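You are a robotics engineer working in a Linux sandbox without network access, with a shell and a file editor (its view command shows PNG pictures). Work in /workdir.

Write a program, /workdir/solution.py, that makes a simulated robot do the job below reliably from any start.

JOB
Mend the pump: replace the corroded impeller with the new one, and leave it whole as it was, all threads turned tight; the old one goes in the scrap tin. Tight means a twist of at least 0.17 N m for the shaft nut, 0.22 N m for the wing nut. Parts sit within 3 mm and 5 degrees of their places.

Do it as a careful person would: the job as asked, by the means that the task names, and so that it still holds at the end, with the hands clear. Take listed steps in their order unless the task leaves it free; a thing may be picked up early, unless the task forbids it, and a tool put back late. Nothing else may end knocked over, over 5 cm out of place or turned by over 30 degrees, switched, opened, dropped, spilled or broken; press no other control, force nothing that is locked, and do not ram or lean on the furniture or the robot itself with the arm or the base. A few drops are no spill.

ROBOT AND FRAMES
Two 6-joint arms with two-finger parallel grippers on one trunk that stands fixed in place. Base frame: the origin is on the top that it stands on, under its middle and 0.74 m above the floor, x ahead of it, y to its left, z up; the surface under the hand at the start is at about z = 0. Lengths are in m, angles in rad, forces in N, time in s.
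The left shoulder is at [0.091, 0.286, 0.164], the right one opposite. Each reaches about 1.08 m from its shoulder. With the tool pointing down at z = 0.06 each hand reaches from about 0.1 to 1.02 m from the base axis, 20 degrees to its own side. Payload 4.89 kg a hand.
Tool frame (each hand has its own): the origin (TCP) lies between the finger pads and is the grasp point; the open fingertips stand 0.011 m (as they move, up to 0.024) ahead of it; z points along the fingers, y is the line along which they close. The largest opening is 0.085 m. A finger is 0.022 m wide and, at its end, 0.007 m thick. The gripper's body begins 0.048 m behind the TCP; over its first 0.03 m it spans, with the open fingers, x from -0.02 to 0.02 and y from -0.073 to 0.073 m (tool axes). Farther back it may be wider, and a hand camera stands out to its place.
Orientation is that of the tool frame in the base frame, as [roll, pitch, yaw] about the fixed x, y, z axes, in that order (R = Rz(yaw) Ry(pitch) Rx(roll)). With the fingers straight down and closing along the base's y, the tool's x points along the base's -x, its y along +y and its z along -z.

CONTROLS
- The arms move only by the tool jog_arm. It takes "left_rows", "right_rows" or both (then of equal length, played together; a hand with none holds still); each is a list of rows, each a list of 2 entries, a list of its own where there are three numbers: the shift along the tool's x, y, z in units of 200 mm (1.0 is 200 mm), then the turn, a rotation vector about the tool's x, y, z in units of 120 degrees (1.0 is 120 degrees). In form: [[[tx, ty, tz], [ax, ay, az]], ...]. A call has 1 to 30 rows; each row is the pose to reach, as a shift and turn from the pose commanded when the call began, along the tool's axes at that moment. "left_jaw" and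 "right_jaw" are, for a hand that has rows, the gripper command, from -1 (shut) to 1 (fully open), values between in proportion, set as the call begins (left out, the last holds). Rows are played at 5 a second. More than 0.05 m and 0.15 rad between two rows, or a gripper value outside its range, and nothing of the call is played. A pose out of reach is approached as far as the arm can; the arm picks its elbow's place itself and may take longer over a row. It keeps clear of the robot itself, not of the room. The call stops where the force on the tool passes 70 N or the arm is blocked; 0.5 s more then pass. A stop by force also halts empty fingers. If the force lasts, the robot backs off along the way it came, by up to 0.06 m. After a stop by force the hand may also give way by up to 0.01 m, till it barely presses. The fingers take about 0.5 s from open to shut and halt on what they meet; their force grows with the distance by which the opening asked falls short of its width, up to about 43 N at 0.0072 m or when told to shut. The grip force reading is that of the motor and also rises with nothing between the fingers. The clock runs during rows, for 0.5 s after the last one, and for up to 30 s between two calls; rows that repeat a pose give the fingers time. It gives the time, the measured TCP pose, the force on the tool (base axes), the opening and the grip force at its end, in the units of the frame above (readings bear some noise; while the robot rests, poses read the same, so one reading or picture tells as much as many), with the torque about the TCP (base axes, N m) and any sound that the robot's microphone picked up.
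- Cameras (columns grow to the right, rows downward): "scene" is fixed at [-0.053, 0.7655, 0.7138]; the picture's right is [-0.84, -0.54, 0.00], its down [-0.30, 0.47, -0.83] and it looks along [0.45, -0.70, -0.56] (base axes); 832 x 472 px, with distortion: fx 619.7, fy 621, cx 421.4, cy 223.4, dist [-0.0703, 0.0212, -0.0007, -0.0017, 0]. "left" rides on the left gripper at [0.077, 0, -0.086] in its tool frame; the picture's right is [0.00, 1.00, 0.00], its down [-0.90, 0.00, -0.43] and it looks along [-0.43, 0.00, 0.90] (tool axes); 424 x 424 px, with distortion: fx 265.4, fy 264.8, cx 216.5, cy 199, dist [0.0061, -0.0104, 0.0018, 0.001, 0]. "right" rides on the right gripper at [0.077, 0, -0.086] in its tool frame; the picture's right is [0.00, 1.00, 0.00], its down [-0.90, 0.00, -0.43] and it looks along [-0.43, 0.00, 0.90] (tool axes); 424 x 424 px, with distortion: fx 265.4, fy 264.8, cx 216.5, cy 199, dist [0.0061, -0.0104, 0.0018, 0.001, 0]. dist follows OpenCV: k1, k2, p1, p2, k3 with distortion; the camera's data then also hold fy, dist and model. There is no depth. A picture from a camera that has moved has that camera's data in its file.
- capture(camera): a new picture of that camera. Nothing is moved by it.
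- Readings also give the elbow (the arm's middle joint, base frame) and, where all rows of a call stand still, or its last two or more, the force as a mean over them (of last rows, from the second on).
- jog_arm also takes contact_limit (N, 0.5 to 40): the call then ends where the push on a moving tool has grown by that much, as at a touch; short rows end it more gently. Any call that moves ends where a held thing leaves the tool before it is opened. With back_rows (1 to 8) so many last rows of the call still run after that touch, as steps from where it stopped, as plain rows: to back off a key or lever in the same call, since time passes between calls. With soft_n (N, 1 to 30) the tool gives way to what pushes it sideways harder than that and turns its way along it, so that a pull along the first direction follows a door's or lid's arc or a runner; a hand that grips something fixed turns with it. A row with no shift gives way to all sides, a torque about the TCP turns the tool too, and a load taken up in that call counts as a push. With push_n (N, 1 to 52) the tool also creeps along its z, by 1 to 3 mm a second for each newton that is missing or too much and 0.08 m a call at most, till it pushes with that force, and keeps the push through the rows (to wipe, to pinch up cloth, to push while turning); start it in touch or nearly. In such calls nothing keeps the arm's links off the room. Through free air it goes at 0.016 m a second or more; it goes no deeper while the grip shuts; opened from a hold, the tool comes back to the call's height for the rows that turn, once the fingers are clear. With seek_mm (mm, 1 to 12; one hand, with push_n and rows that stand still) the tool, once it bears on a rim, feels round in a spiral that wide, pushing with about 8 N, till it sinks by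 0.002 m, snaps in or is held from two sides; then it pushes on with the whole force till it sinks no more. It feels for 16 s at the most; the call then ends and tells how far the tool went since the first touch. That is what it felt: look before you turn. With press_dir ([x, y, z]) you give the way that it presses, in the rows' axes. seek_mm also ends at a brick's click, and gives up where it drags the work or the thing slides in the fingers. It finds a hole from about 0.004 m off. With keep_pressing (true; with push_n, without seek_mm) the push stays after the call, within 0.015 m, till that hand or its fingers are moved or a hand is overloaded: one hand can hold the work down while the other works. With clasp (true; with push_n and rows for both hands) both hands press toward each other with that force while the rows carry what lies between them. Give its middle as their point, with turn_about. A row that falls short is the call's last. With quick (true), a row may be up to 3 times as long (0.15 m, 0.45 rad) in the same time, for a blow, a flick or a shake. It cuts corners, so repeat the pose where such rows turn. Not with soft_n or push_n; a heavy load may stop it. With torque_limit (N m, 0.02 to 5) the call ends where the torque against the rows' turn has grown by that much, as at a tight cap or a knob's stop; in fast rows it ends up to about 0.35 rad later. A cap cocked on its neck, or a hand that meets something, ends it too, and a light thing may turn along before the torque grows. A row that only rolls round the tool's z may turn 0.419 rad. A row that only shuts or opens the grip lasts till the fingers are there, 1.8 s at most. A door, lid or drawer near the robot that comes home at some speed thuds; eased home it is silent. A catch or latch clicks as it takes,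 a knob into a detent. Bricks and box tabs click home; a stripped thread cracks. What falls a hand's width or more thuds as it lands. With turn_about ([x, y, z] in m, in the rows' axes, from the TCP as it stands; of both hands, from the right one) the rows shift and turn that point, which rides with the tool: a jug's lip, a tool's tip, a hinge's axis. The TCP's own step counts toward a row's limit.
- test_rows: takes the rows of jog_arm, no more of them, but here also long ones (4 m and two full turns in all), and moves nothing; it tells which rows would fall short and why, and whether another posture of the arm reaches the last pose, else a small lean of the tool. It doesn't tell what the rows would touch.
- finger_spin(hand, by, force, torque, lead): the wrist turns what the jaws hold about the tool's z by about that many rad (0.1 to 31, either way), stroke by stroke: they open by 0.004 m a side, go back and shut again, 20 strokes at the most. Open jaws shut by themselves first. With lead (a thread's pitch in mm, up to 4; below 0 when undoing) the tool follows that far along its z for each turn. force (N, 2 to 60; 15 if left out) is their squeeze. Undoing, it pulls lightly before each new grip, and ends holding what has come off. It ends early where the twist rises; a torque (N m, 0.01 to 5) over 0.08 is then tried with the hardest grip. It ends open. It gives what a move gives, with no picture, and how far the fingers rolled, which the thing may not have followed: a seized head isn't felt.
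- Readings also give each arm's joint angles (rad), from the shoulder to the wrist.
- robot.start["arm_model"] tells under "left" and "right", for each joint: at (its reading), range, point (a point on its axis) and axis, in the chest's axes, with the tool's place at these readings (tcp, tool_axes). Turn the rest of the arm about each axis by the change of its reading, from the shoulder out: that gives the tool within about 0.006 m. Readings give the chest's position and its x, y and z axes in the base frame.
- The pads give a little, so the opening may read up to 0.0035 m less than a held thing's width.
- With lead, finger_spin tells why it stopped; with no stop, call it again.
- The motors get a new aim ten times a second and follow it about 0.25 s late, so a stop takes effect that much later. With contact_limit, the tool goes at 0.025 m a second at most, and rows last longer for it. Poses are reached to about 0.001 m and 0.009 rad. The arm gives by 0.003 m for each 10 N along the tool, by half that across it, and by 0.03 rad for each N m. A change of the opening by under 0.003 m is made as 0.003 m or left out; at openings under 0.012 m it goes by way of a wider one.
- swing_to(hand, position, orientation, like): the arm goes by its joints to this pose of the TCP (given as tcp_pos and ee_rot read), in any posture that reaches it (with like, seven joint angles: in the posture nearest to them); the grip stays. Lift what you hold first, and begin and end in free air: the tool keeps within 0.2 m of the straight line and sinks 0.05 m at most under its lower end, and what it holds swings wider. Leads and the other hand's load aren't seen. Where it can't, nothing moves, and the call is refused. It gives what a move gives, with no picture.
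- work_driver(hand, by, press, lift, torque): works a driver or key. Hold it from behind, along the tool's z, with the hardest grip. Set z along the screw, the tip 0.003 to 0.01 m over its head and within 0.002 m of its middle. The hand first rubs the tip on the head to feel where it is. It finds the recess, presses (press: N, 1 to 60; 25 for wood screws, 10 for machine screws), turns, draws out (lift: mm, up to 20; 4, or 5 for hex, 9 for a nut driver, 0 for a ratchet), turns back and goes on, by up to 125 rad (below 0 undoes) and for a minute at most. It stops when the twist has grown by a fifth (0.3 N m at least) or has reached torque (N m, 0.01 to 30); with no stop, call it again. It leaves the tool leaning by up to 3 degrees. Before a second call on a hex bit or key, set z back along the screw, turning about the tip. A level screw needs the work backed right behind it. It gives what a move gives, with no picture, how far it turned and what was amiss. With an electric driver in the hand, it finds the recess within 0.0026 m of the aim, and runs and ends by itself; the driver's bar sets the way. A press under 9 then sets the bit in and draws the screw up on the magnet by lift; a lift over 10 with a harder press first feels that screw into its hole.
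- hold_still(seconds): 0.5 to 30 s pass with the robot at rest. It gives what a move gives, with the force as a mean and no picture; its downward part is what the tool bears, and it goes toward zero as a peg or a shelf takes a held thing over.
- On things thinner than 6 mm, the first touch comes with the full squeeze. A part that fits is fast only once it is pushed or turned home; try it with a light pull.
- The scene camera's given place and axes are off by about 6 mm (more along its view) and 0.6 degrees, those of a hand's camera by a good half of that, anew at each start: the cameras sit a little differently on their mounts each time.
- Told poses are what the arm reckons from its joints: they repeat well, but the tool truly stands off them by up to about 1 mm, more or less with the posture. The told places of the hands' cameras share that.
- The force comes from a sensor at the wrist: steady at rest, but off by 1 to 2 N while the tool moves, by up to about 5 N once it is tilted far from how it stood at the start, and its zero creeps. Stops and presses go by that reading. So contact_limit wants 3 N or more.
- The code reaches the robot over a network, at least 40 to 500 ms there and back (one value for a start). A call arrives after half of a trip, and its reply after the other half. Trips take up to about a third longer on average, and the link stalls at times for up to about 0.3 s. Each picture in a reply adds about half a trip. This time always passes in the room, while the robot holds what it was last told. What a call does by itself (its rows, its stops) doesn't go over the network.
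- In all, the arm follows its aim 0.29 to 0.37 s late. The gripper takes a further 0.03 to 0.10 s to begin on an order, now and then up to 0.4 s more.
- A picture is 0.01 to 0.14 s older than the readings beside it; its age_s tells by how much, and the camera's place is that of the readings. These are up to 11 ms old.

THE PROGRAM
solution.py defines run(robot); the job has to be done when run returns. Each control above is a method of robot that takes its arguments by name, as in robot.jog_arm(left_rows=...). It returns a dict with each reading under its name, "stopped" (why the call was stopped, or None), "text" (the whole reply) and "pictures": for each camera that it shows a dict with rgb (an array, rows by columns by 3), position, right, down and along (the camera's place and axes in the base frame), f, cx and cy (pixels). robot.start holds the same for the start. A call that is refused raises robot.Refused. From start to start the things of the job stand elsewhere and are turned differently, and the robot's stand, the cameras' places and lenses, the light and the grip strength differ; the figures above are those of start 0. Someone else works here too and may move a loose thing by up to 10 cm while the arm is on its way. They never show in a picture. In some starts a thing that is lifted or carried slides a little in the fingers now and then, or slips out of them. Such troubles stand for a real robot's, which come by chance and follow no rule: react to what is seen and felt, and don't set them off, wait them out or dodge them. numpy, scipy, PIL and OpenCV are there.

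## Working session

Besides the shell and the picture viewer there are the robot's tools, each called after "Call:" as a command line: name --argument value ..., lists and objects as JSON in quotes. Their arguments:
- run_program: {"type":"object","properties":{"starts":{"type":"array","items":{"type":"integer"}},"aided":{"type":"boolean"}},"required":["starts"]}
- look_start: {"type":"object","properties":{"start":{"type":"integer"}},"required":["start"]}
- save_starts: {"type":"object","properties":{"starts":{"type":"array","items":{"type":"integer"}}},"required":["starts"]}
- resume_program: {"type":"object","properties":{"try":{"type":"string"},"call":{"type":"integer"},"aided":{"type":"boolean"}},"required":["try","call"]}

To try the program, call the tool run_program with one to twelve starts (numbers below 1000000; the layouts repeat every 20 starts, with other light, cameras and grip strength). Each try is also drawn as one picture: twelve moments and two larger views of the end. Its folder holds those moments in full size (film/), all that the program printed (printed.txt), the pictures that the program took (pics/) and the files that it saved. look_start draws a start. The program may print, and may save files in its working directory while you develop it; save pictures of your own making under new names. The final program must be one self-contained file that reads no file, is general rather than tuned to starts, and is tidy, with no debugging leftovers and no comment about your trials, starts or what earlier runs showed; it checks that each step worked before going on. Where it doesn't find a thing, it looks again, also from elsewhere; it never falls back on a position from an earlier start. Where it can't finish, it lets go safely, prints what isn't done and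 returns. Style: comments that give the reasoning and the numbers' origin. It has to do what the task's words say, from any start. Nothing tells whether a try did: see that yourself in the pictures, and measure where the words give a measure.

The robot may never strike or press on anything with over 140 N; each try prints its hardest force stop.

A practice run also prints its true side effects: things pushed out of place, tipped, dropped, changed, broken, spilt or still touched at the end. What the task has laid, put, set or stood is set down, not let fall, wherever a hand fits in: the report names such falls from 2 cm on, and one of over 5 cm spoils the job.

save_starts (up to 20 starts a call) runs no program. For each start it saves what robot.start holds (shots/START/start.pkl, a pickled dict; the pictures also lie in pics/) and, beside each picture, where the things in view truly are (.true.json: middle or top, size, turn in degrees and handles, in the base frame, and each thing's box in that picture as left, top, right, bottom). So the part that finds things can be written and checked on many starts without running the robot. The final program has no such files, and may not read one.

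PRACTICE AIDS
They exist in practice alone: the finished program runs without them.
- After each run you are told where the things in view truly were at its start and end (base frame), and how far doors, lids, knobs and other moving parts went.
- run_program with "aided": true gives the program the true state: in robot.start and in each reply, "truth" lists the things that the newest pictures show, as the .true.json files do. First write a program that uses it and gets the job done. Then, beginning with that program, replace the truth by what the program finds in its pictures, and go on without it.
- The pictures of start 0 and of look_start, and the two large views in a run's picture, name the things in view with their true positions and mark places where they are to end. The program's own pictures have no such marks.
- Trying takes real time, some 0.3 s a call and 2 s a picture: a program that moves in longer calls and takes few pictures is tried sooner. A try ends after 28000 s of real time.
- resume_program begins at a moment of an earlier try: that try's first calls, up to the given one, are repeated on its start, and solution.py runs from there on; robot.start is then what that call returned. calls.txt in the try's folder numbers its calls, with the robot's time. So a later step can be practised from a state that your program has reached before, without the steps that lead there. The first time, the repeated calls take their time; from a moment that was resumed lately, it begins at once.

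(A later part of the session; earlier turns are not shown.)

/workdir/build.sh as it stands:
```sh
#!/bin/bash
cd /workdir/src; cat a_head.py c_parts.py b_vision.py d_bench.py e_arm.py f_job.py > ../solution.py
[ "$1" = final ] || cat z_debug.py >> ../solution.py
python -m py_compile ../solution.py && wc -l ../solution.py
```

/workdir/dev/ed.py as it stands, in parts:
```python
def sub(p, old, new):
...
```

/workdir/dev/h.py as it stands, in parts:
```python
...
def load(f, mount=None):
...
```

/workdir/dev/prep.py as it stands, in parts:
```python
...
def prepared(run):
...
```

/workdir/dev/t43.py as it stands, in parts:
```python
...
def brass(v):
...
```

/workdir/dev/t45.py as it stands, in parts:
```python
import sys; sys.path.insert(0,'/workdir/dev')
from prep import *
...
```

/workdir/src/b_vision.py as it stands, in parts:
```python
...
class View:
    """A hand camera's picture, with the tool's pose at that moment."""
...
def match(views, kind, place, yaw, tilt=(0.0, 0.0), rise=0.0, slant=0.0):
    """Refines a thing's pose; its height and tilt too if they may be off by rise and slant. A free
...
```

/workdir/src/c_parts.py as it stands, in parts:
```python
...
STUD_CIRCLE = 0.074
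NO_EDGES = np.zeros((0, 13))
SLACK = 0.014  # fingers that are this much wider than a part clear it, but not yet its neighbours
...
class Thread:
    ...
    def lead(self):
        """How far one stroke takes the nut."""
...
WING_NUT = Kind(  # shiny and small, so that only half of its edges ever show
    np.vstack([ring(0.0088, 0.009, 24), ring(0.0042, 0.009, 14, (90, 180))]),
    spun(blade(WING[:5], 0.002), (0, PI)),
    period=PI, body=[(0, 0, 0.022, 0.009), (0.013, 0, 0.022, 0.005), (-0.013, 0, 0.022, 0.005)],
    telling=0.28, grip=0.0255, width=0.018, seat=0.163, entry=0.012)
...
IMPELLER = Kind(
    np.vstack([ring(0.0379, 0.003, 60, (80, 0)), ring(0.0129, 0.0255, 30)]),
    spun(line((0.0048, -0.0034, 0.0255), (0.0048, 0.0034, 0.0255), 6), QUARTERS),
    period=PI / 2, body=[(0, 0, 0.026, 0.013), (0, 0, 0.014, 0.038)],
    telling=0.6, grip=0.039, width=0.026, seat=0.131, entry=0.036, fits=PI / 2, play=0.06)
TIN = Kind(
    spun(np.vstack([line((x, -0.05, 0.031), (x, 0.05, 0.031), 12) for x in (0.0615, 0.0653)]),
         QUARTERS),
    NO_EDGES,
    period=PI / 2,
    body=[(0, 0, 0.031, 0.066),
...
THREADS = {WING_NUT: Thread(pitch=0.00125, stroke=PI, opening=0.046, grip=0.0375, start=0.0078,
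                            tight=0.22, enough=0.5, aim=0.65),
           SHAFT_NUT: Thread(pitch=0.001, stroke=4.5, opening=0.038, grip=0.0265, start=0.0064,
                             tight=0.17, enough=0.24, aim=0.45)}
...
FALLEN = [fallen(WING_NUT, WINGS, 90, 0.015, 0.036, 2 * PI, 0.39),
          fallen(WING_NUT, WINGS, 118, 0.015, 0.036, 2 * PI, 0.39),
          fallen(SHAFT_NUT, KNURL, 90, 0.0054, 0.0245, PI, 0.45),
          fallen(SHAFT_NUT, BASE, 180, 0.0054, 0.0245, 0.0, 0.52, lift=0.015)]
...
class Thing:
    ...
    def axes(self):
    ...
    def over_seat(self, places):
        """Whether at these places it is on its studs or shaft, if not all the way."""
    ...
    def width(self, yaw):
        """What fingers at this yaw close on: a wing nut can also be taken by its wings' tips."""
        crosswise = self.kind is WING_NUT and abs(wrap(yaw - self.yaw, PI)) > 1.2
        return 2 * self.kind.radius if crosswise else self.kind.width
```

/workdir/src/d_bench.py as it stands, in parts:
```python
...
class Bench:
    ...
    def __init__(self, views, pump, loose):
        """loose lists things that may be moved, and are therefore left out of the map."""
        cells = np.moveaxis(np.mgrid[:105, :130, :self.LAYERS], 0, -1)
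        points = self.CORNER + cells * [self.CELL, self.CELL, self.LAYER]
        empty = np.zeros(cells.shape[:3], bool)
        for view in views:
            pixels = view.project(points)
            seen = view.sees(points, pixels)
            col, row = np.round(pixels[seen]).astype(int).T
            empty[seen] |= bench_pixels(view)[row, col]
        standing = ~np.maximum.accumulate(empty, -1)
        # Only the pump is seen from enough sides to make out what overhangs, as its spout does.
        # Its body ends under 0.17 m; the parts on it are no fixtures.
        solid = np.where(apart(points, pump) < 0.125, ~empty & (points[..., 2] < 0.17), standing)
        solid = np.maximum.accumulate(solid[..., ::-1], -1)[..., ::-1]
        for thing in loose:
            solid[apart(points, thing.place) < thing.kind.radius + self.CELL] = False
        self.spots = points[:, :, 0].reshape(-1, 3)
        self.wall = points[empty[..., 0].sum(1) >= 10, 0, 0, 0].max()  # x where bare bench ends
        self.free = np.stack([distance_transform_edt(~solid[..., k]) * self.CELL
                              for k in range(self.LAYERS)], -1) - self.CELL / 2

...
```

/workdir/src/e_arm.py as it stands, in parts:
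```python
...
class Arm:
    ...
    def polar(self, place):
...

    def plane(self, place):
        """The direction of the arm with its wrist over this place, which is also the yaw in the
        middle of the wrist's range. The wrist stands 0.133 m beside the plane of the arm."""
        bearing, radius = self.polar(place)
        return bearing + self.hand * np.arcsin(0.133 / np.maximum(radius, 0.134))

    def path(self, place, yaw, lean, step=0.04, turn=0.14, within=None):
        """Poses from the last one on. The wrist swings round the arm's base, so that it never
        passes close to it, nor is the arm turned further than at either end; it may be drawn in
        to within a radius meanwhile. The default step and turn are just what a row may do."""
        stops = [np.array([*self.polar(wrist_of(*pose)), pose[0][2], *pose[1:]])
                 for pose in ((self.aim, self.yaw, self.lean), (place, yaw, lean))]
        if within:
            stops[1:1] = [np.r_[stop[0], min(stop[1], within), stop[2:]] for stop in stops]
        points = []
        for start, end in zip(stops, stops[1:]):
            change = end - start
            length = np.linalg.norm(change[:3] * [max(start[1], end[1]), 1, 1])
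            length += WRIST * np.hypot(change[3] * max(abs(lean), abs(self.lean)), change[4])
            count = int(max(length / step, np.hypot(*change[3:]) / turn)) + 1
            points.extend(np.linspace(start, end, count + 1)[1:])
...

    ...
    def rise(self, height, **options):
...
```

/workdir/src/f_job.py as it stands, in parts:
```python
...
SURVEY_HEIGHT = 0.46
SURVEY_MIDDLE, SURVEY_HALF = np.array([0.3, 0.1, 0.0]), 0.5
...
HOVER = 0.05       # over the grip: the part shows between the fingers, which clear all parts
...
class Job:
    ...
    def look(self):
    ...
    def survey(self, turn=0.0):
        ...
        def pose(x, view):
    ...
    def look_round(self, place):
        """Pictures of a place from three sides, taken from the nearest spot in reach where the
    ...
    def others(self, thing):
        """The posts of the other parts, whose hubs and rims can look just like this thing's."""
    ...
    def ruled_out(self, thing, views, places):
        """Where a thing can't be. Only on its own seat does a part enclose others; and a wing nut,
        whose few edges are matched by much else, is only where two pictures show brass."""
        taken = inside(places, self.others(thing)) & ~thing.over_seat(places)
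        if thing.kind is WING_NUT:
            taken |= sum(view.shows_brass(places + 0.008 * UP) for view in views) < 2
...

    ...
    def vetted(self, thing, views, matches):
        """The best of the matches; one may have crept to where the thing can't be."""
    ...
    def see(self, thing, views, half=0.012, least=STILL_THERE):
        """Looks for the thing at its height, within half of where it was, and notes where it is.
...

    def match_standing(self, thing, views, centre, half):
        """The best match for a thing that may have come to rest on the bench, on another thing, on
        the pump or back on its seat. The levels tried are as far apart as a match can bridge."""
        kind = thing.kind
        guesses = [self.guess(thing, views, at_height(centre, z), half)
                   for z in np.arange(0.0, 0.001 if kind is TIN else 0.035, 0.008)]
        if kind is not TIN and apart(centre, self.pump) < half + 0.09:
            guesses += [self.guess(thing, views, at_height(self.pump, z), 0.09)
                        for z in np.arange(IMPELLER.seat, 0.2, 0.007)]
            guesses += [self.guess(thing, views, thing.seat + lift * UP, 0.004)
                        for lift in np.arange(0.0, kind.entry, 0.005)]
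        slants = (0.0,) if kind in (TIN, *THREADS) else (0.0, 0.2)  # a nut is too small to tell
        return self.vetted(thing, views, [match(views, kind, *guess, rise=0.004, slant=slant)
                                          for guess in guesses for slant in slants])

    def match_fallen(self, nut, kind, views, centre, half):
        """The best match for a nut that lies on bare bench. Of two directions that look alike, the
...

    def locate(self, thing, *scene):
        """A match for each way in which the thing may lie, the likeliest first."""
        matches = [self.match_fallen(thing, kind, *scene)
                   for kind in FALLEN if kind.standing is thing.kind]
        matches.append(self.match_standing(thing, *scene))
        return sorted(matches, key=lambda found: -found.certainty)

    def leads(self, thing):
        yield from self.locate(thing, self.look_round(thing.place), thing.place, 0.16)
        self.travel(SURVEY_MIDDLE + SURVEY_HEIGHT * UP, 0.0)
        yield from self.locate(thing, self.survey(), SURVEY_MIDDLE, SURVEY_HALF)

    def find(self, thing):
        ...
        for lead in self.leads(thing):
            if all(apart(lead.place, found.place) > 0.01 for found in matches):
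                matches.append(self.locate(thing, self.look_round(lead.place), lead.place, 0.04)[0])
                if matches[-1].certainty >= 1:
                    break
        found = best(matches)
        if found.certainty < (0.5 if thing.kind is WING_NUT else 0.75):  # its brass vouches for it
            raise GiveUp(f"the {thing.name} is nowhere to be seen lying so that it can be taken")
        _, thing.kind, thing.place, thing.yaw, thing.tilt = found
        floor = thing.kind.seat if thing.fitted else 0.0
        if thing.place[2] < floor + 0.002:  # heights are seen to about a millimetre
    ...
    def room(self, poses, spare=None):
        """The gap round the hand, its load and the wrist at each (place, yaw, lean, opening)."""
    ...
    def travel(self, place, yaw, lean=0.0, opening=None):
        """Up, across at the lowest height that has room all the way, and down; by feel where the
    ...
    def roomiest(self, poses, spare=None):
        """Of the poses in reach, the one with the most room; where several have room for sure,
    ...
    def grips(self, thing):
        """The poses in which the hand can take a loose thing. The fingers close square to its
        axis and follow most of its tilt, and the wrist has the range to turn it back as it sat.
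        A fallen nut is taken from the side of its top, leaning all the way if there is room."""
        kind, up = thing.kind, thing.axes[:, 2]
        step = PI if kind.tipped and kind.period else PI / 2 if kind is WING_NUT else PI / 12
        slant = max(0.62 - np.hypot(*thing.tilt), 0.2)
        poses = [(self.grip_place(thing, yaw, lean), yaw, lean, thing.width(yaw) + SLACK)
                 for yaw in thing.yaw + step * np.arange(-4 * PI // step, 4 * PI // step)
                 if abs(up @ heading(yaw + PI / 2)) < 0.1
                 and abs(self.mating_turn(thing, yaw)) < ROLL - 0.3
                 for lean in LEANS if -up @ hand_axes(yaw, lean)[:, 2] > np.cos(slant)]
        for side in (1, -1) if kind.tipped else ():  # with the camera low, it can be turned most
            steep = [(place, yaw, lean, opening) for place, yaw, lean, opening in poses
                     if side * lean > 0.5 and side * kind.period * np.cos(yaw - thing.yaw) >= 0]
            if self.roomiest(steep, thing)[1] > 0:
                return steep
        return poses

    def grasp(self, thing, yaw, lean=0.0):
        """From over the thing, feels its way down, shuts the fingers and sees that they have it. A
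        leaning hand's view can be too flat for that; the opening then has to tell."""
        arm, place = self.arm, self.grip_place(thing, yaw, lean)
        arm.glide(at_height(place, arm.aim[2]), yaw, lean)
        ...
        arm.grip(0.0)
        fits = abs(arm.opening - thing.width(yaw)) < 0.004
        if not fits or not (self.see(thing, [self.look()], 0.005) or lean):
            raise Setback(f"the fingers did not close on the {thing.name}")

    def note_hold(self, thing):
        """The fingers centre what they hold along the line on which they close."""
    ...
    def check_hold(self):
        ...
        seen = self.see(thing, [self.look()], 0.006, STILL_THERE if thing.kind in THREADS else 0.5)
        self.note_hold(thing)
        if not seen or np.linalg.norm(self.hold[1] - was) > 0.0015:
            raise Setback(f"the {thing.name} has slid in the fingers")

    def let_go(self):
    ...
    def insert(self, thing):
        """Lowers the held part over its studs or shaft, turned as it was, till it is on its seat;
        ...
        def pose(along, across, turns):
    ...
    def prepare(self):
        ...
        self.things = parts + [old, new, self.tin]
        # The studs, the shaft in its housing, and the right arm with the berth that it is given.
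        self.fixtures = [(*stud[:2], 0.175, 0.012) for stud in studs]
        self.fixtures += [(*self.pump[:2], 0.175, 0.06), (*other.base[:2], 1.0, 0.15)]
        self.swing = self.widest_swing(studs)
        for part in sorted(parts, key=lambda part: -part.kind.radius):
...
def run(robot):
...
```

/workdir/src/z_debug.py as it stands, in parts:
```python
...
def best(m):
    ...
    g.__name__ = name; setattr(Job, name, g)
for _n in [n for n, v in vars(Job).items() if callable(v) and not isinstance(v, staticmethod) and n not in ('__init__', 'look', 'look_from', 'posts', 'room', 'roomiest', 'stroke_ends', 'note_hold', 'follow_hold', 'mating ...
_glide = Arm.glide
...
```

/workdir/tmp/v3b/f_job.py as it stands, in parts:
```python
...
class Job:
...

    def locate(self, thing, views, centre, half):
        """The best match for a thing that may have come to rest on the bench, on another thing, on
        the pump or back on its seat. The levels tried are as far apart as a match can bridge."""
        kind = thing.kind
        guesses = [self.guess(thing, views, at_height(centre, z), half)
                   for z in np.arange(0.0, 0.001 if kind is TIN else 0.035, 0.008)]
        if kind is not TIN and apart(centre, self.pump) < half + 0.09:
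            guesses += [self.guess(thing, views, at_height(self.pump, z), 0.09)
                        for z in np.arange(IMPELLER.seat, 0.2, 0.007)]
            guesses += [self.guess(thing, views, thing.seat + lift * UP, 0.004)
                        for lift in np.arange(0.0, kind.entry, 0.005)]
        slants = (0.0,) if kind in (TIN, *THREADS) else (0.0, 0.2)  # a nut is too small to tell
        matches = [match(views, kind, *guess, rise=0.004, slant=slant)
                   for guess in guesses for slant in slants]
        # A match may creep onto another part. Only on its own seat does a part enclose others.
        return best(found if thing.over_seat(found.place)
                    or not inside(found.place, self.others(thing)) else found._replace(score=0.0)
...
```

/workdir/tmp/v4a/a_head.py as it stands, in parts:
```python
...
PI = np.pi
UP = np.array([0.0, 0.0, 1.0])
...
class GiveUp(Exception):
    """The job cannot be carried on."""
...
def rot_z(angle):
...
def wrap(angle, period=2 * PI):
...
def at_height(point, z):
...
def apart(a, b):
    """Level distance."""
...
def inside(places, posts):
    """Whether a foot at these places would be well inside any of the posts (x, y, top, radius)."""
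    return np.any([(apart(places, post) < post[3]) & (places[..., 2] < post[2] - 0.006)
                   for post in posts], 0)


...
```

```bash
cd /workdir; cat > tmp/e5.py <<'E'
import sys; sys.path.insert(0, '/workdir/dev')
from ed import sub
# a: drawing in keeps the arm's plane
sub('e_arm.py', '''    def plane(self, place):
        """The direction of the arm with its wrist over this place, which is also the yaw in the
        middle of the wrist's range. The wrist stands 0.133 m beside the plane of the arm."""
        bearing, radius = self.polar(place)
        return bearing + self.hand * np.arcsin(0.133 / np.maximum(radius, 0.134))
''', '''    def skew(self, radius):
        """The angle from the wrist's bearing to the plane of the arm, which is 0.133 m beside it."""
        return self.hand * np.arcsin(0.133 / np.maximum(radius, 0.134))

    def plane(self, place):
        """The direction of the arm with its wrist over this place, which is also the yaw in the
        middle of the wrist's range."""
        bearing, radius = self.polar(place)
        return bearing + self.skew(radius)
''')
sub('e_arm.py', '''        if within:
            stops[1:1] = [np.r_[stop[0], min(stop[1], within), stop[2:]] for stop in stops]
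''', '''        if within:
            stops[1:1] = [np.r_[bearing + self.skew(radius) - self.skew(min(radius, within)),
                                min(radius, within), rest] for bearing, radius, *rest in stops]
''')
# b: the spout
sub('d_bench.py', '''        for thing in loose:
            solid[apart(points, thing.place) < thing.kind.radius + self.CELL] = False
''', '''        for thing in loose:
            solid &= ((apart(points, thing.place) > thing.kind.radius + self.CELL)
                      | (apart(points, pump) < 0.095))
''')
sub('f_job.py', '''        # The studs, the shaft in its housing, and the right arm with the berth that it is given.
        self.fixtures = [(*stud[:2], 0.175, 0.012) for stud in studs]
        self.fixtures += [(*self.pump[:2], 0.175, 0.06), (*other.base[:2], 1.0, 0.15)]
''', '''        # The studs, the housing, the spout's end, and the right arm with the berth that it is given.
        spout = self.pump + rot_z(self.pump_yaw) @ [0.02, -0.095, 0.0]
        self.fixtures = [(*stud[:2], 0.175, 0.012) for stud in studs]
        self.fixtures += [(*self.pump[:2], 0.175, 0.06), (*spout[:2], 0.155, 0.014),
                          (*other.base[:2], 1.0, 0.15)]
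''')
# c, f
sub('c_parts.py', 'NO_EDGES = np.zeros((0, 13))', 'NO_EDGES = np.zeros((0, 13))')
sub('a_head.py', '''    """Whether a foot at these places would be well inside any of the posts (x, y, top, radius)."""
    return np.any([(apart(places, post) < post[3]) & (places[..., 2] < post[2] - 0.006)
                   for post in posts], 0)
''', '''    """Whether even a nut at these places would reach into any of the posts (x, y, top, radius)."""
    return np.any([(apart(places, post) < post[3] + 0.01) & (places[..., 2] < post[2] - 0.006)
                   for post in posts], 0)
''')
sub('f_job.py', '''        """Where a thing can't be. Only on its own seat does a part enclose others; and a wing nut,
        whose few edges are matched by much else, is only where two pictures show brass."""
        taken = inside(places, self.others(thing)) & ~thing.over_seat(places)
''', '''        """Where a thing can't be: in the motor, in the housing's wall or ears, or in another part,
        unless it is on its own seat. A wing nut, whose few edges are matched by much else, is only
        where two pictures show brass."""
        radius, z = apart(places, self.pump), places[..., 2]
        taken = np.where(z < 0.1, radius < 0.055, (radius > 0.045) & (z < 0.15))
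        taken |= inside(places, self.others(thing)) & ~thing.over_seat(places)
''')
# e
sub('f_job.py', '''    def match_standing(self, thing, views, centre, half):
        """The best match for a thing that may have come to rest on the bench, on another thing, on
        the pump or back on its seat. The levels tried are as far apart as a match can bridge."""
        kind = thing.kind
        guesses = [self.guess(thing, views, at_height(centre, z), half)
                   for z in np.arange(0.0, 0.001 if kind is TIN else 0.035, 0.008)]
        if kind is not TIN and apart(centre, self.pump) < half + 0.09:
            guesses += [self.guess(thing, views, at_height(self.pump, z), 0.09)
                        for z in np.arange(IMPELLER.seat, 0.2, 0.007)]
            guesses += [self.guess(thing, views, thing.seat + lift * UP, 0.004)
                        for lift in np.arange(0.0, kind.entry, 0.005)]
        slants = (0.0,) if kind in (TIN, *THREADS) else (0.0, 0.2)  # a nut is too small to tell
        return self.vetted(thing, views, [match(views, kind, *guess, rise=0.004, slant=slant)
                                          for guess in guesses for slant in slants])
''', '''    def match_standing(self, thing, views, regions):
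        """The best match for an upright thing in any of the regions (centre, half). All but the
        nuts, which are too small to tell, are also tried aslant."""
        slants = (0.0,) if thing.kind in (TIN, *THREADS) else (0.0, 0.2)
        guesses = [self.guess(thing, views, *region) for region in regions]
        return self.vetted(thing, views, [match(views, thing.kind, *guess, rise=0.004, slant=slant)
                                          for guess in guesses for slant in slants])

    def match_on_pump(self, thing, views):
        """The best match on the pump, back on the seat or anywhere else. Much there is round and of
        a nut's size, and nothing hides a nut there, so it has to show better than on the bench."""
        regions = [(at_height(self.pump, z), 0.09) for z in np.arange(IMPELLER.seat, 0.2, 0.007)]
        regions += [(thing.seat + lift * UP, 0.004) for lift in np.arange(0, thing.kind.entry, 0.005)]
        found = self.match_standing(thing, views, regions)
        return found._replace(score=0.8 * found.score) if thing.kind in THREADS else found
''')
sub('f_job.py', '''    def locate(self, thing, *scene):
        """A match for each way in which the thing may lie, the likeliest first."""
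        matches = [self.match_fallen(thing, kind, *scene)
                   for kind in FALLEN if kind.standing is thing.kind]
        matches.append(self.match_standing(thing, *scene))
        return sorted(matches, key=lambda found: -found.certainty)

    def leads(self, thing):
        yield from self.locate(thing, self.look_round(thing.place), thing.place, 0.16)
        self.travel(SURVEY_MIDDLE + SURVEY_HEIGHT * UP, 0.0)
        yield from self.locate(thing, self.survey(), SURVEY_MIDDLE, SURVEY_HALF)
''', '''    def locate(self, thing, views, centre, half):
        """A match for each way in which the thing may lie within half of centre, the likeliest
        first. It may rest on another thing; the levels are as far apart as a match can bridge."""
        levels = np.arange(0.0, 0.001 if thing.kind is TIN else 0.035, 0.008)
        matches = [self.match_standing(thing, views, [(at_height(centre, z), half) for z in levels])]
        matches += [self.match_fallen(thing, kind, views, centre, half)
                    for kind in FALLEN if kind.standing is thing.kind]
        if thing.kind is not TIN and apart(centre, self.pump) < half + 0.09:
            matches.append(self.match_on_pump(thing, views))
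        return sorted(matches, key=lambda found: -found.certainty)

    def leads(self, thing):
        yield from self.locate(thing, self.look_round(thing.place), thing.place, 0.16)
        self.travel(SURVEY_MIDDLE + SURVEY_HEIGHT * UP, 0.0)
        yield from self.locate(thing, self.survey(), SURVEY_MIDDLE, SURVEY_HALF)
''')
sub('f_job.py', '''            if all(apart(lead.place, found.place) > 0.01 for found in matches):
''', '''            if lead.score > 0 and all(apart(lead.place, found.place) > 0.01 for found in matches):
''')
sub('f_job.py', '''        found = best(matches)
        if found.certainty < (0.5 if thing.kind is WING_NUT else 0.75):  # its brass vouches for it
            raise GiveUp(f"the {thing.name} is nowhere to be seen lying so that it can be taken")
        _, thing.kind, thing.place, thing.yaw, thing.tilt = found
''', '''        least = 0.5 if thing.kind is WING_NUT else 0.75  # its brass vouches for a wing nut
        if all(found.certainty < least for found in matches):
            raise GiveUp(f"the {thing.name} is nowhere to be seen lying so that it can be taken")
        _, thing.kind, thing.place, thing.yaw, thing.tilt = best(matches)
''')
# d
sub('f_job.py', '''                    self.note_hold(thing)
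                    self.arm.rise(HOVER, step=0.015)
                    return
''', '''                    self.note_hold(thing)
                    self.arm.rise(HOVER, step=0.005, contact_limit=15)
                    return
''')
# g
sub('f_job.py', '''        axis and follow most of its tilt, and the wrist has the range to turn it back as it sat.
        A fallen nut is taken from the side of its top, leaning all the way if there is room."""
        kind, up = thing.kind, thing.axes[:, 2]
        step = PI if kind.tipped and kind.period else PI / 2 if kind is WING_NUT else PI / 12
        slant''', '''        axis and follow most of its tilt, and the wrist has the range to turn it back as it sat.
        A fallen nut is best taken from the side of its top, leaning all the way; but any nut is
        gripped askew if there is no other room."""
        kind, up = thing.kind, thing.axes[:, 2]
        slant''')
sub('f_job.py', '''                 for yaw in thing.yaw + step * np.arange(-4 * PI // step, 4 * PI // step)
''', '''                 for yaw in thing.yaw + np.arange(-48, 48) * PI / 12
''')
sub('f_job.py', '''        for side in (1, -1) if kind.tipped else ():  # with the camera low, it can be turned most
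            steep = [(place, yaw, lean, opening) for place, yaw, lean, opening in poses
                     if side * lean > 0.5 and side * kind.period * np.cos(yaw - thing.yaw) >= 0]
            if self.roomiest(steep, thing)[1] > 0:
                return steep
        return poses
''', '''        step = PI if kind.tipped and kind.period else PI / 2 if kind is WING_NUT else PI / 12
        square = [pose for pose in poses if abs(wrap(pose[1] - thing.yaw, step)) < 0.01]
        steep = [[(place, yaw, lean, opening) for place, yaw, lean, opening in square
                  if side * lean > 0.5 and side * kind.period * np.cos(yaw - thing.yaw) >= 0]
                 for side in (1, -1) if kind.tipped]  # with the camera low, it can be turned most
        return next((some for some in (*steep, square) if self.roomiest(some, thing)[1] > 0), poses)
''')
sub('f_job.py', '''        fits = abs(arm.opening - thing.width(yaw)) < 0.004
        if not fits or not (self.see(thing, [self.look()], 0.005) or lean):
''', '''        least = 0.012 if thing.kind.tipped else thing.kind.width - 0.004
        fits = least < arm.opening < thing.width(yaw) + 0.004
        if not fits or not (self.see(thing, [self.look()], 0.005) or lean or thing.kind.tipped):
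''')
sub('f_job.py', '''        """From over the thing, feels its way down, shuts the fingers and sees that they have it. A
        leaning hand's view can be too flat for that; the opening then has to tell."""''',
'''        """From over the thing, feels its way down, shuts the fingers and sees that they have it.
        The opening alone has to tell if the hand leans, whose view is too flat, or if they turn a
        fallen nut as they close."""''')
sub('c_parts.py', '''        """What fingers at this yaw close on: a wing nut can also be taken by its wings' tips."""
        crosswise = self.kind is WING_NUT and abs(wrap(yaw - self.yaw, PI)) > 1.2
''', '''        """What fingers at this yaw meet: across a wing nut, that is its wings' tips."""
        crosswise = self.kind is WING_NUT and abs(wrap(yaw - self.yaw, PI)) > 0.2
''')
sub('z_debug.py', "'match_fallen', 'match_standing',", "'match_fallen', 'match_standing', 'match_on_pump',")
E
python tmp/e5.py && ./build.sh; awk 'length > 100 {print FILENAME": "FNR}' src/[a-f]*.py
cat > dev/refind.py <<'E'
# refind.py RUN FIRST LAST : runs the present locate on the pictures of a run's searches
import sys, re; sys.path.insert(0, '/workdir/dev')
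from prep import *
from types import SimpleNamespace
def view(run, n, job):
    d = pickle.load(open('/workdir/runs/%s/%03d.pkl' % (run, n), 'rb')); pic = d['pic']; pic['rgb'] = cv2.imdecode(pic['rgb'], 1)
    return View(pic, SimpleNamespace(**d['arm']), d['mount'], job.pump)
def refind(run, first, last):
    job, parts, old, new = prepared(run); by = {t.name: t for t in job.things}; caps = []; n = 0; out = []
    vec = lambda s: np.array(s.split(), float)
    for l in open('/workdir/runs/%s/log.txt' % run):
        m = re.match(r'#(\d+) t=\S+ (capture)?', l)
        if m: n = int(m[1]); caps += [n] * bool(m[2])
        if n > last: break
        m = re.match(r'SEE (.*?) True .*? \[(.*?)\] (\S+)', l) or re.match(r'FOUND <(.*?) \[(.*?)\] (\S+)>', l)
        if m and m[1] in by: by[m[1]].place, by[m[1]].yaw = vec(m[2]), float(m[3])
        m = re.match(r'> find <(.*?) \[', l)
        if m: thing = by[m[1]]; half = 0.16
        m = re.match(r'> look_round \[(.*?)\]', l)
        if m: centre, count = vec(m[1]), 3
        if l.startswith('> survey'): centre, count, half = SURVEY_MIDDLE, 9, SURVEY_HALF
        if l.startswith('LOCATE'):
            if n >= first:
                r = job.locate(thing, [view(run, c, job) for c in caps[-count:]], centre, half)
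                out.append('%s #%d %s h%.2f: %s' % (run[4:], n, thing.name, half, ' | '.join('%.2f t%.0f %s' % (m.certainty, np.degrees(m.kind.tipped), m.place) for m in r)))
            half = 0.04
    return '\n'.join(out)
if __name__ == '__main__':
    from multiprocessing import Pool
    a = sys.argv[1:]
    with Pool(2) as p: print('\n\n'.join(p.starmap(refind, [(a[k], int(a[k + 1]), int(a[k + 2])) for k in range(0, len(a), 3)])))
E
python dev/refind.py 023_start28 405 483 023_start38 1175 1265 023_start30 226 290 023_start39 446 495 023_start38 228 276 023_start32 228 270 | sed -E 's/ +/ /g' | cut -c1-220
```

```text
1594 ../solution.py
src/e_arm.py: 47
src/f_job.py: 163
src/f_job.py: 180
src/f_job.py: 747
start28 #417 shaft nut h0.16: 0.82 t0 [0.264 0.198 0.004] | 0.80 t0 [0.29 0.108 0.153] | 0.64 t180 [0.259 0.202 0.006] | 0.32 t90 [ 0.261 0.203 -0.001]
start28 #425 shaft nut h0.04: 0.51 t0 [0.286 0.103 0.16 ] | 0.22 t0 [0.325 0.142 0.032] | 0.19 t90 [ 0.333 0.15 -0. ] | 0.00 t180 [0.328 0.129 0. ]
start28 #432 shaft nut h0.04: 0.75 t0 [ 0.264 0.195 -0.003] | 0.60 t0 [0.286 0.102 0.162] | 0.53 t90 [ 0.26 0.195 -0.001] | 0.20 t180 [ 0.255 0.198 -0.005]
start28 #439 shaft nut h0.04: 0.77 t0 [0.263 0.195 0.002] | 0.68 t180 [ 0.259 0.198 -0.001] | 0.65 t0 [0.288 0.102 0.157] | 0.53 t90 [0.26 0.196 0.002]
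start28 #460 shaft nut h0.50: 0.87 t0 [ 0.232 -0.198 0.024] | 0.67 t0 [0.293 0.099 0.159] | 0.39 t90 [ 0.1 -0.12 0.001] | 0.17 t180 [ 0.255 0.197 -0.006]
start28 #468 shaft nut h0.04: 0.76 t0 [ 0.23 -0.2 0.026] | 0.15 t90 [ 0.272 -0.16 -0.003] | 0.09 t180 [ 0.273 -0.161 0. ]
start28 #475 shaft nut h0.04: 0.40 t0 [ 0.107 -0.117 0.018] | 0.29 t180 [ 0.116 -0.111 0.001] | 0.22 t90 [ 0.097 -0.12 0. ]
start28 #483 shaft nut h0.04: 0.54 t0 [ 0.091 -0.016 0.004] | 0.37 t90 [ 0.089 -0.013 0.002] | 0.28 t180 [ 0.089 -0.013 -0.003]

start38 #1187 shaft nut h0.16: 0.60 t0 [0.289 0.155 0.157] | 0.50 t0 [ 0.219 0.219 -0.007] | 0.46 t180 [0.214 0.31 0.002] | 0.37 t90 [ 0.38 0.17 -0.002]
start38 #1194 shaft nut h0.04: 0.60 t0 [0.294 0.149 0.16 ] | 0.44 t0 [0.269 0.078 0.037] | 0.24 t180 [0.339 0.06 0.002] | 0.21 t90 [0.284 0.028 0. ]
start38 #1207 shaft nut h0.16: 0.77 t0 [0.46 0.177 0.029] | 0.58 t0 [0.293 0.152 0.159] | 0.54 t180 [ 0.261 0.253 -0.001] | 0.19 t90 [0.236 0.059 0.002]
start38 #1214 shaft nut h0.04: 0.65 t0 [0.29 0.15 0.157] | 0.52 t0 [0.267 0.082 0.008] | 0.29 t90 [ 0.221 0.107 -0.001] | 0.27 t180 [0.293 0.054 0.001]
start38 #1221 shaft nut h0.04: 0.55 t0 [0.285 0.156 0.158] | 0.51 t0 [0.222 0.218 0.007] | 0.43 t180 [0.282 0.277 0.001] | 0.30 t90 [ 0.297 0.259 -0.001]
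start38 #1228 shaft nut h0.04: 0.68 t0 [0.29 0.149 0.155] | 0.50 t0 [0.266 0.083 0.008] | 0.12 t90 [ 0.199 0.095 -0.001] | 0.06 t180 [0.222 0.098 0.006]
start38 #1249 shaft nut h0.50: 0.62 t180 [0.312 0.26 0.001] | 0.53 t0 [0.752 0.172 0.001] | 0.41 t90 [ 0.223 -0.193 -0.001] | 0.33 t0 [0.269 0.137 0.146]
start38 #1257 shaft nut h0.04: 0.63 t0 [0.287 0.156 0.157] | 0.57 t0 [0.28 0.219 0.003] | 0.35 t180 [ 0.287 0.3 -0.002] | 0.27 t90 [0.271 0.241 0.005]
start38 #1265 shaft nut h0.04: 0.30 t0 [ 0.244 -0.151 0.001] | 0.21 t90 [ 0.223 -0.228 -0.002] | 0.21 t180 [ 0.202 -0.175 0.001]

start30 #238 wing nut 2 h0.16: 0.82 t0 [0.232 0.083 0.018] | 0.51 t0 [0.255 0.097 0.194] | 0.00 t90 [ 0.341 0.092 -0.003] | 0.00 t118 [0.344 0.094 0.001]
start30 #245 wing nut 2 h0.04: 0.33 t0 [0.279 0.068 0.165] | 0.00 t0 [ 0.235 0.086 -0. ] | 0.00 t90 [0.218 0.12 0. ] | 0.00 t118 [ 0.201 0.08 -0.002]
start30 #252 wing nut 2 h0.04: 0.70 t90 [0.346 0.095 0.008] | 0.53 t0 [0.339 0.075 0.028] | 0.32 t0 [0.327 0.069 0.152] | 0.00 t118 [ 0.344 0.093 -0.001]
start30 #273 wing nut 2 h0.50: 0.63 t118 [ 0.345 0.1 -0.006] | 0.56 t90 [ 0.344 0.099 -0.003] | 0.38 t0 [ 0.209 0.091 -0.006] | 0.26 t0 [0.321 0.079 0.159]
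start30 #281 wing nut 2 h0.04: 0.46 t0 [0.413 0.445 0.033] | 0.00 t90 [ 0.421 0.449 -0.003] | 0.00 t118 [ 0.425 0.45 -0. ]
start30 #288 wing nut 2 h0.04: 0.47 t0 [0.549 0.426 0.028] | 0.00 t90 [ 0.55 0.419 -0. ] | 0.00 t118 [0.548 0.417 0.001]

start39 #458 shaft nut h0.16: 0.96 t0 [0.238 0.044 0.002] | 0.69 t180 [ 0.238 0.044 -0.003] | 0.61 t0 [0.189 0.147 0.159] | 0.51 t90 [ 0.238 0.045 -0.002]
start39 #465 shaft nut h0.04: 0.92 t0 [0.237 0.044 0.002] | 0.65 t180 [ 0.238 0.044 -0.003] | 0.60 t0 [0.189 0.147 0.159] | 0.51 t90 [ 0.239 0.045 -0.006]
start39 #486 shaft nut h0.50: 1.01 t0 [0.239 0.043 0.008] | 0.61 t180 [0.234 0.043 0.002] | 0.42 t90 [ 0.125 -0.247 0.003] | 0.42 t0 [0.2 0.144 0.165]
start39 #494 shaft nut h0.04: 0.44 t0 [ 0.13 -0.145 0.019] | 0.38 t180 [ 0.123 -0.145 0.002] | 0.33 t90 [ 0.126 -0.143 -0. ]

start38 #240 wing nut 2 h0.16: 0.79 t0 [0.305 0.243 0.006] | 0.77 t118 [0.303 0.243 0.002] | 0.62 t90 [ 0.303 0.243 -0.002] | 0.00 t0 [0.256 0.075 0.13 ]
start38 #247 wing nut 2 h0.04: 0.87 t0 [0.305 0.244 0.006] | 0.58 t90 [ 0.304 0.242 -0. ] | 0.54 t118 [0.301 0.243 0. ] | 0.00 t0 [0.233 0.091 0.13 ]
start38 #268 wing nut 2 h0.50: 0.64 t0 [0.117 0.089 0.03 ] | 0.58 t118 [0.304 0.248 0. ] | 0.53 t90 [ 0.302 0.249 -0.001] | 0.31 t0 [0.199 0.087 0.184]
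start38 #276 wing nut 2 h0.04: 0.48 t0 [0.113 0.093 0.027] | 0.00 t90 [0.111 0.115 0. ] | 0.00 t118 [ 0.098 0.107 -0.002]

start32 #240 wing nut 2 h0.16: 1.07 t90 [ 0.065 0.125 -0.002] | 1.07 t0 [0.064 0.126 0.01 ] | 0.71 t118 [0.066 0.125 0.002] | 0.35 t0 [0.131 0.084 0.171]
start32 #248 wing nut 2 h0.04: 0.88 t0 [0.063 0.127 0.012] | 0.71 t90 [ 0.065 0.125 -0.003] | 0.48 t118 [ 0.065 0.125 -0.003] | 0.00 t0 [0.228 0.161 0.131]
start32 #269 wing nut 2 h0.50: 1.05 t0 [0.063 0.126 0.011] | 0.64 t90 [0.072 0.13 0.008] | 0.51 t118 [ 0.084 0.125 -0.001] | 0.34 t0 [0.171 0.084 0.192]
```

```bash
cd /workdir && ls && wc -l src/*.py && awk 'length > 100 {print FILENAME": "FNR}' src/[a-f]*.py && cat build.sh
```

```text
__pycache__
build.sh
dev
pics
runs
shots
solution.py
src
start0
tmp
   85 src/a_head.py
  199 src/b_vision.py
  207 src/c_parts.py
   65 src/d_bench.py
  126 src/e_arm.py
  796 src/f_job.py
  116 src/z_debug.py
 1594 total
src/e_arm.py: 47
src/f_job.py: 163
src/f_job.py: 180
src/f_job.py: 747
#!/bin/bash
cd /workdir/src; cat a_head.py c_parts.py b_vision.py d_bench.py e_arm.py f_job.py > ../solution.py
[ "$1" = final ] || cat z_debug.py >> ../solution.py
python -m py_compile ../solution.py && wc -l ../solution.py
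```

```bash
cd /workdir && cat src/a_head.py src/c_parts.py
```

```text
"""Mends the pump with the left arm: wing nuts, cover, diffuser plate and shaft nut come off,
the corroded impeller goes in the scrap tin, the new one goes in, and all is put back tight.

Things are found by matching their edges in the hand camera's pictures; every seat, thread
and twist is checked by feel. Lengths are in m, angles in rad, forces in N.
"""
from dataclasses import dataclass
from typing import NamedTuple

import cv2
import numpy as np
from scipy.ndimage import distance_transform_edt, map_coordinates
from scipy.spatial.transform import Rotation

PI = np.pi
UP = np.array([0.0, 0.0, 1.0])
FULLY_OPEN = 0.085
WRIST = 0.242  # from the TCP back to the wrist's middle


class GiveUp(Exception):
    """The job cannot be carried on."""


class Setback(Exception):
    """A step went wrong, and is worth another go."""


# ---------------------------------------------------------------------------------- geometry

def rot(vector):
    return Rotation.from_rotvec(vector).as_matrix()


def rot_z(angle):
    return rot(angle * UP)


def hand_axes(yaw, lean=0.0):
    """The tool's axes with the fingers down. The camera is on the side opposite heading(yaw);
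    a lean swings the fingertips towards that heading."""
    return rot_z(yaw) @ rot([0.0, -lean, 0.0]) @ np.diag([-1.0, 1.0, -1.0])


def wrist_of(place, yaw, lean):
    return place - WRIST * hand_axes(yaw, lean)[:, 2]


def heading(angle):
    return np.array([np.cos(angle), np.sin(angle), 0.0])


def yaw_of(axes):
    return np.arctan2(-axes[0, 1], axes[1, 1])


def wrap(angle, period=2 * PI):
    return (angle + period / 2) % period - period / 2


def at_height(point, z):
    return np.array([point[0], point[1], z])


def apart(a, b):
    """Level distance."""
    return np.linalg.norm(np.asarray(a)[..., :2] - np.asarray(b)[..., :2], axis=-1)


def inside(places, posts):
    """Whether even a nut at these places would reach into any of the posts (x, y, top, radius)."""
    return np.any([(apart(places, post) < post[3] + 0.01) & (places[..., 2] < post[2] - 0.006)
                   for post in posts], 0)


def unit(vectors):
    return vectors / np.linalg.norm(vectors, axis=-1, keepdims=True)


def fingertip(opening):
    """How far the fingertips stand ahead of the TCP: they swing on links of 57.5 mm,
    from 11 mm when open to 24 mm when shut."""
    return np.sqrt(0.0575 ** 2 - (opening / 2 - 0.0055) ** 2) - 0.033


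# ------------------------------------------------------------------------------------- parts

def ring(radius, z, count, faces=(90, 0), outline=False):
    """Samples of a round edge; a row is point, tangent, the normals of the two faces that meet
    there (given as elevations in degrees) and whether it only shows as an outline."""
    out = np.array([heading(a) for a in np.arange(count) * 2 * PI / count])
    normals = [out * np.cos(e) + UP * np.sin(e) for e in np.radians(faces)]
    return np.hstack([out * radius + z * UP, np.cross(UP, out), *normals,
                      np.full((count, 1), outline)])


def line(start, end, count, faces=(UP, UP)):
    """Samples of a straight edge, in rows as those of ring."""
    start, end = np.array(start), np.array(end)
    points = start + (end - start) * (np.arange(count)[:, None] + 0.5) / count
    return np.hstack([points, np.tile([*unit(end - start), *faces[0], *faces[1], 0], (count, 1))])


def shifted(edges, offset):
    return edges + np.r_[offset, np.zeros(10)]


def turned(edges, axes):
    return np.c_[(edges[:, :12].reshape(-1, 3) @ axes.T).reshape(-1, 12), edges[:, 12]]


def spun(edges, angles):
    """Copies of the edges, turned about z."""
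    return np.vstack([turned(edges, rot_z(angle)) for angle in angles])


def blade(profile, half):
    """The edges of a plate that is 2 * half thick along y and has this (x, z) profile."""
    edges = []
    for (x0, z0), (x1, z1) in zip(profile, profile[1:]):
        face = unit(np.array([z0 - z1, 0, x1 - x0]))
        count = round(np.hypot(x1 - x0, z1 - z0) / 0.0015)
        edges += [line((x0, y, z0), (x1, y, z1), count, (face, (0, np.sign(y), 0)))
                  for y in (-half, half)]
        edges.append(line((x1, -half / 2, z1), (x1, half / 2, z1), 2, (face, face)))
    return np.vstack(edges)


THIRDS = (0.0, 2 * PI / 3, -2 * PI / 3)
QUARTERS = (0.0, PI / 2, PI, -PI / 2)
STUD_CIRCLE = 0.074
NO_EDGES = np.zeros((0, 13))
SLACK = 0.014  # fingers that are this much wider than a part clear it, but not yet its neighbours


@dataclass(eq=False)
class Kind:
    """A kind of thing, as measured in close pictures and by touch; heights are over its foot."""
    outline: np.ndarray  # level edges, by which it is searched for
    marks: np.ndarray    # further edges, which tell how it is turned
    period: float        # the turn after which it looks the same; 0 if it is round
    body: list           # upright cylinders (x, y, top, radius) that enclose it
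    telling: float = 0.55  # the agreement that tells it from all else at close range
    grip: float = 0.0    # height of the TCP that holds it
    width: float = 0.0   # what the fingers close on
    seat: float = 0.0    # height of its foot in the pump
    entry: float = 0.0   # how far over the seat its foot meets the studs or the shaft
    fits: float = PI     # the turn after which it sits in the pump as it did
    play: float = 0.0    # how far it can turn on its studs or shaft
    tipped: float = 0.0  # for a nut that has fallen over: by how much,
    standing: object = None  # and its kind when upright

    def __post_init__(self):
        self.edges = np.vstack([self.outline, self.marks])
        self.height = max(top for _, _, top, _ in self.body)
        self.radius = max(np.hypot(x, y) + radius for x, y, _, radius in self.body)
        self.opening = self.width + SLACK


@dataclass(eq=False)
class Thread:
    """How a nut is run along its thread."""
    pitch: float
    stroke: float   # the turn of one stroke
    opening: float  # the opening with which the fingers turn back round the nut
    grip: float     # height of the TCP that runs it down
    start: float    # how far over the seat its foot rests before the thread takes
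    tight: float    # the twist that the job asks for, N m
    enough: float   # the twist that is accepted: readings are off by 0.05, and a nut rubs
    aim: float      # the twist at which turning ends

    @property
    def lead(self):
        """How far one stroke takes the nut."""
        return self.pitch * self.stroke / (2 * PI)


WING = [(0.0067, 0.010), (0.0108, 0.022), (0.0153, 0.022), (0.018, 0.0183), (0.018, 0.0123),
        (0.0135, 0.005), (0.0088, 0.002)]
WING_NUT = Kind(  # shiny and small, so that only half of its edges ever show
    np.vstack([ring(0.0088, 0.009, 24), ring(0.0042, 0.009, 14, (90, 180))]),
    spun(blade(WING[:5], 0.002), (0, PI)),
    period=PI, body=[(0, 0, 0.022, 0.009), (0.013, 0, 0.022, 0.005), (-0.013, 0, 0.022, 0.005)],
    telling=0.28, grip=0.0255, width=0.018, seat=0.163, entry=0.012)
COVER = Kind(
    np.vstack([ring(0.0118, 0.052, 36, (90, 180)), ring(0.017, 0.052, 30),
               ring(0.056, 0.007, 60, (70, 0), True)]),
    spun(shifted(np.vstack([ring(0.00435, 0.0078, 16, (90, 180)),
                            ring(0.0105, 0.0078, 24)[np.r_[0:7, 18:24]]]),
                 (STUD_CIRCLE, 0, 0)), THIRDS),
    period=2 * PI / 3,
    body=[(0, 0, 0.052, 0.03), (0, 0, 0.02, 0.056),
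          *[(*0.069 * heading(third)[:2], 0.008, 0.016) for third in THIRDS]],
    grip=0.058, width=0.034, seat=0.155, entry=0.020, fits=2 * PI, play=0.008)
DIFFUSER = Kind(
    np.vstack([ring(0.047, 0.0057, 60, (80, 0), True), ring(0.047, 0.0, 60, (-90, 0), True),
               ring(0.0211, 0.0267, 30), ring(0.01585, 0.0267, 30, (90, 180))]),
    NO_EDGES,
    period=0.0, body=[(0, 0, 0.027, 0.021), (0, 0, 0.008, 0.047)],
    telling=0.65, grip=0.033, width=0.042, seat=0.1485, entry=0.025, fits=2 * PI)
SHAFT_NUT = Kind(  # its sides mirror the bench; only the dome's shoulder shows
    np.vstack([ring(0.01225, 0.0108, 36, (30, 0)), ring(0.0115, 0.0124, 36, (30, 50), True)]),
    NO_EDGES,
    period=0.0, body=[(0, 0, 0.016, 0.0125)],
    telling=0.65, grip=0.0265, width=0.0245, seat=0.157, entry=0.010)
IMPELLER = Kind(
    np.vstack([ring(0.0379, 0.003, 60, (80, 0)), ring(0.0129, 0.0255, 30)]),
    spun(line((0.0048, -0.0034, 0.0255), (0.0048, 0.0034, 0.0255), 6), QUARTERS),
    period=PI / 2, body=[(0, 0, 0.026, 0.013), (0, 0, 0.014, 0.038)],
    telling=0.6, grip=0.039, width=0.026, seat=0.131, entry=0.036, fits=PI / 2, play=0.06)
TIN = Kind(
    spun(np.vstack([line((x, -0.05, 0.031), (x, 0.05, 0.031), 12) for x in (0.0615, 0.0653)]),
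         QUARTERS),
    NO_EDGES,
    period=PI / 2,
    body=[(0, 0, 0.031, 0.066),
          *[(*0.057 * heading(PI / 4 + quarter)[:2], 0.031, 0.03) for quarter in QUARTERS]],
    telling=0.35)
TIN_FLOOR = 0.004

# A wing nut is carried by its hub, which keeps it upright, but run down by its wings' faces.
THREADS = {WING_NUT: Thread(pitch=0.00125, stroke=PI, opening=0.046, grip=0.0375, start=0.0078,
                            tight=0.22, enough=0.5, aim=0.65),
           SHAFT_NUT: Thread(pitch=0.001, stroke=4.5, opening=0.038, grip=0.0265, start=0.0064,
                             tight=0.17, enough=0.24, aim=0.45)}


def fallen(nut, edges, degrees, pinch, width, period, telling, lift=0.0):
    """A nut that has tipped over, so that its base faces along x. Its place is under the point,
    pinch up its axis, where the fingers take it with their tips a millimetre over the bench."""
    edges = turned(shifted(edges, -pinch * UP), rot([0.0, -np.radians(degrees), 0.0]))
    edges = shifted(edges, (lift - edges[:, 2].min()) * UP)
    facing_up = edges[:, [8, 11]].max(1) > -0.3
    return Kind(edges[facing_up], NO_EDGES, period, [(0, 0, edges[:, 2].max(), width / 2)], telling,
                fingertip(width) + 0.001, width, tipped=np.radians(degrees), standing=nut)


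# The ways in which a nut comes to rest. On its side the shaft nut shows only its knurl, which
# looks the same from either end.
WINGS = np.vstack([ring(0.0088, 0.009, 24), ring(0.0088, 0.0, 24, (-90, 0)),
                   ring(0.0036, 0.0, 14, (-90, 180)), spun(blade(WING, 0.002), (PI / 2, -PI / 2))])
KNURL = np.vstack([ring(0.01225, 0.0108, 36, (0, 0)), ring(0.01225, 0.0, 36, (0, 0)),
                   spun(line((0.012, 0, 0.001), (0.012, 0, 0.01), 3, [(1, 0, 0)] * 2),
                        np.arange(24) * PI / 12)])
BASE = np.vstack([ring(0.01225, 0.0, 36, (-90, -90)), ring(0.0031, 0.0, 36, (-90, -90))])
FALLEN = [fallen(WING_NUT, WINGS, 90, 0.015, 0.036, 2 * PI, 0.39),
          fallen(WING_NUT, WINGS, 118, 0.015, 0.036, 2 * PI, 0.39),
          fallen(SHAFT_NUT, KNURL, 90, 0.0054, 0.0245, PI, 0.45),
          fallen(SHAFT_NUT, BASE, 180, 0.0054, 0.0245, 0.0, 0.52, lift=0.015)]

# The closed pump shows its cover and, round it, the nuts' hubs and the studs' ends.
STUDS = spun(shifted(np.vstack([ring(0.0088, 0.0168, 24), ring(0.00285, 0.0198, 12)]),
                     (STUD_CIRCLE, 0, 0)), THIRDS)


@dataclass(eq=False)
class Thing:
    """One thing of the job: where its foot is now, and where it sits in the pump."""
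    name: str
    kind: Kind
    place: np.ndarray
    yaw: float = 0.0
    seat: np.ndarray = None
    seat_yaw: float = 0.0
    berth: np.ndarray = None  # the place on the bench that is kept free for it
    tilt: tuple = (0.0, 0.0)  # about x and y, if it has come to rest aslant

    @property
    def axes(self):
        return rot([*self.tilt, 0.0]) @ rot_z(self.yaw)

    def over_seat(self, places):
        """Whether at these places it is on its studs or shaft, if not all the way."""
        if self.seat is None:
            return np.False_
        return (apart(places, self.seat) < 0.004) & (places[..., 2] > self.seat[2] - 0.004)

    @property
    def fitted(self):
        return self.over_seat(self.place)

    @property
    def posts(self):
        body = np.array(self.kind.body)
        return np.c_[self.place + body[:, :3] @ rot_z(self.yaw).T, body[:, 3]]

    def width(self, yaw):
        """What fingers at this yaw meet: across a wing nut, that is its wings' tips."""
        crosswise = self.kind is WING_NUT and abs(wrap(yaw - self.yaw, PI)) > 0.2
        return 2 * self.kind.radius if crosswise else self.kind.width
```

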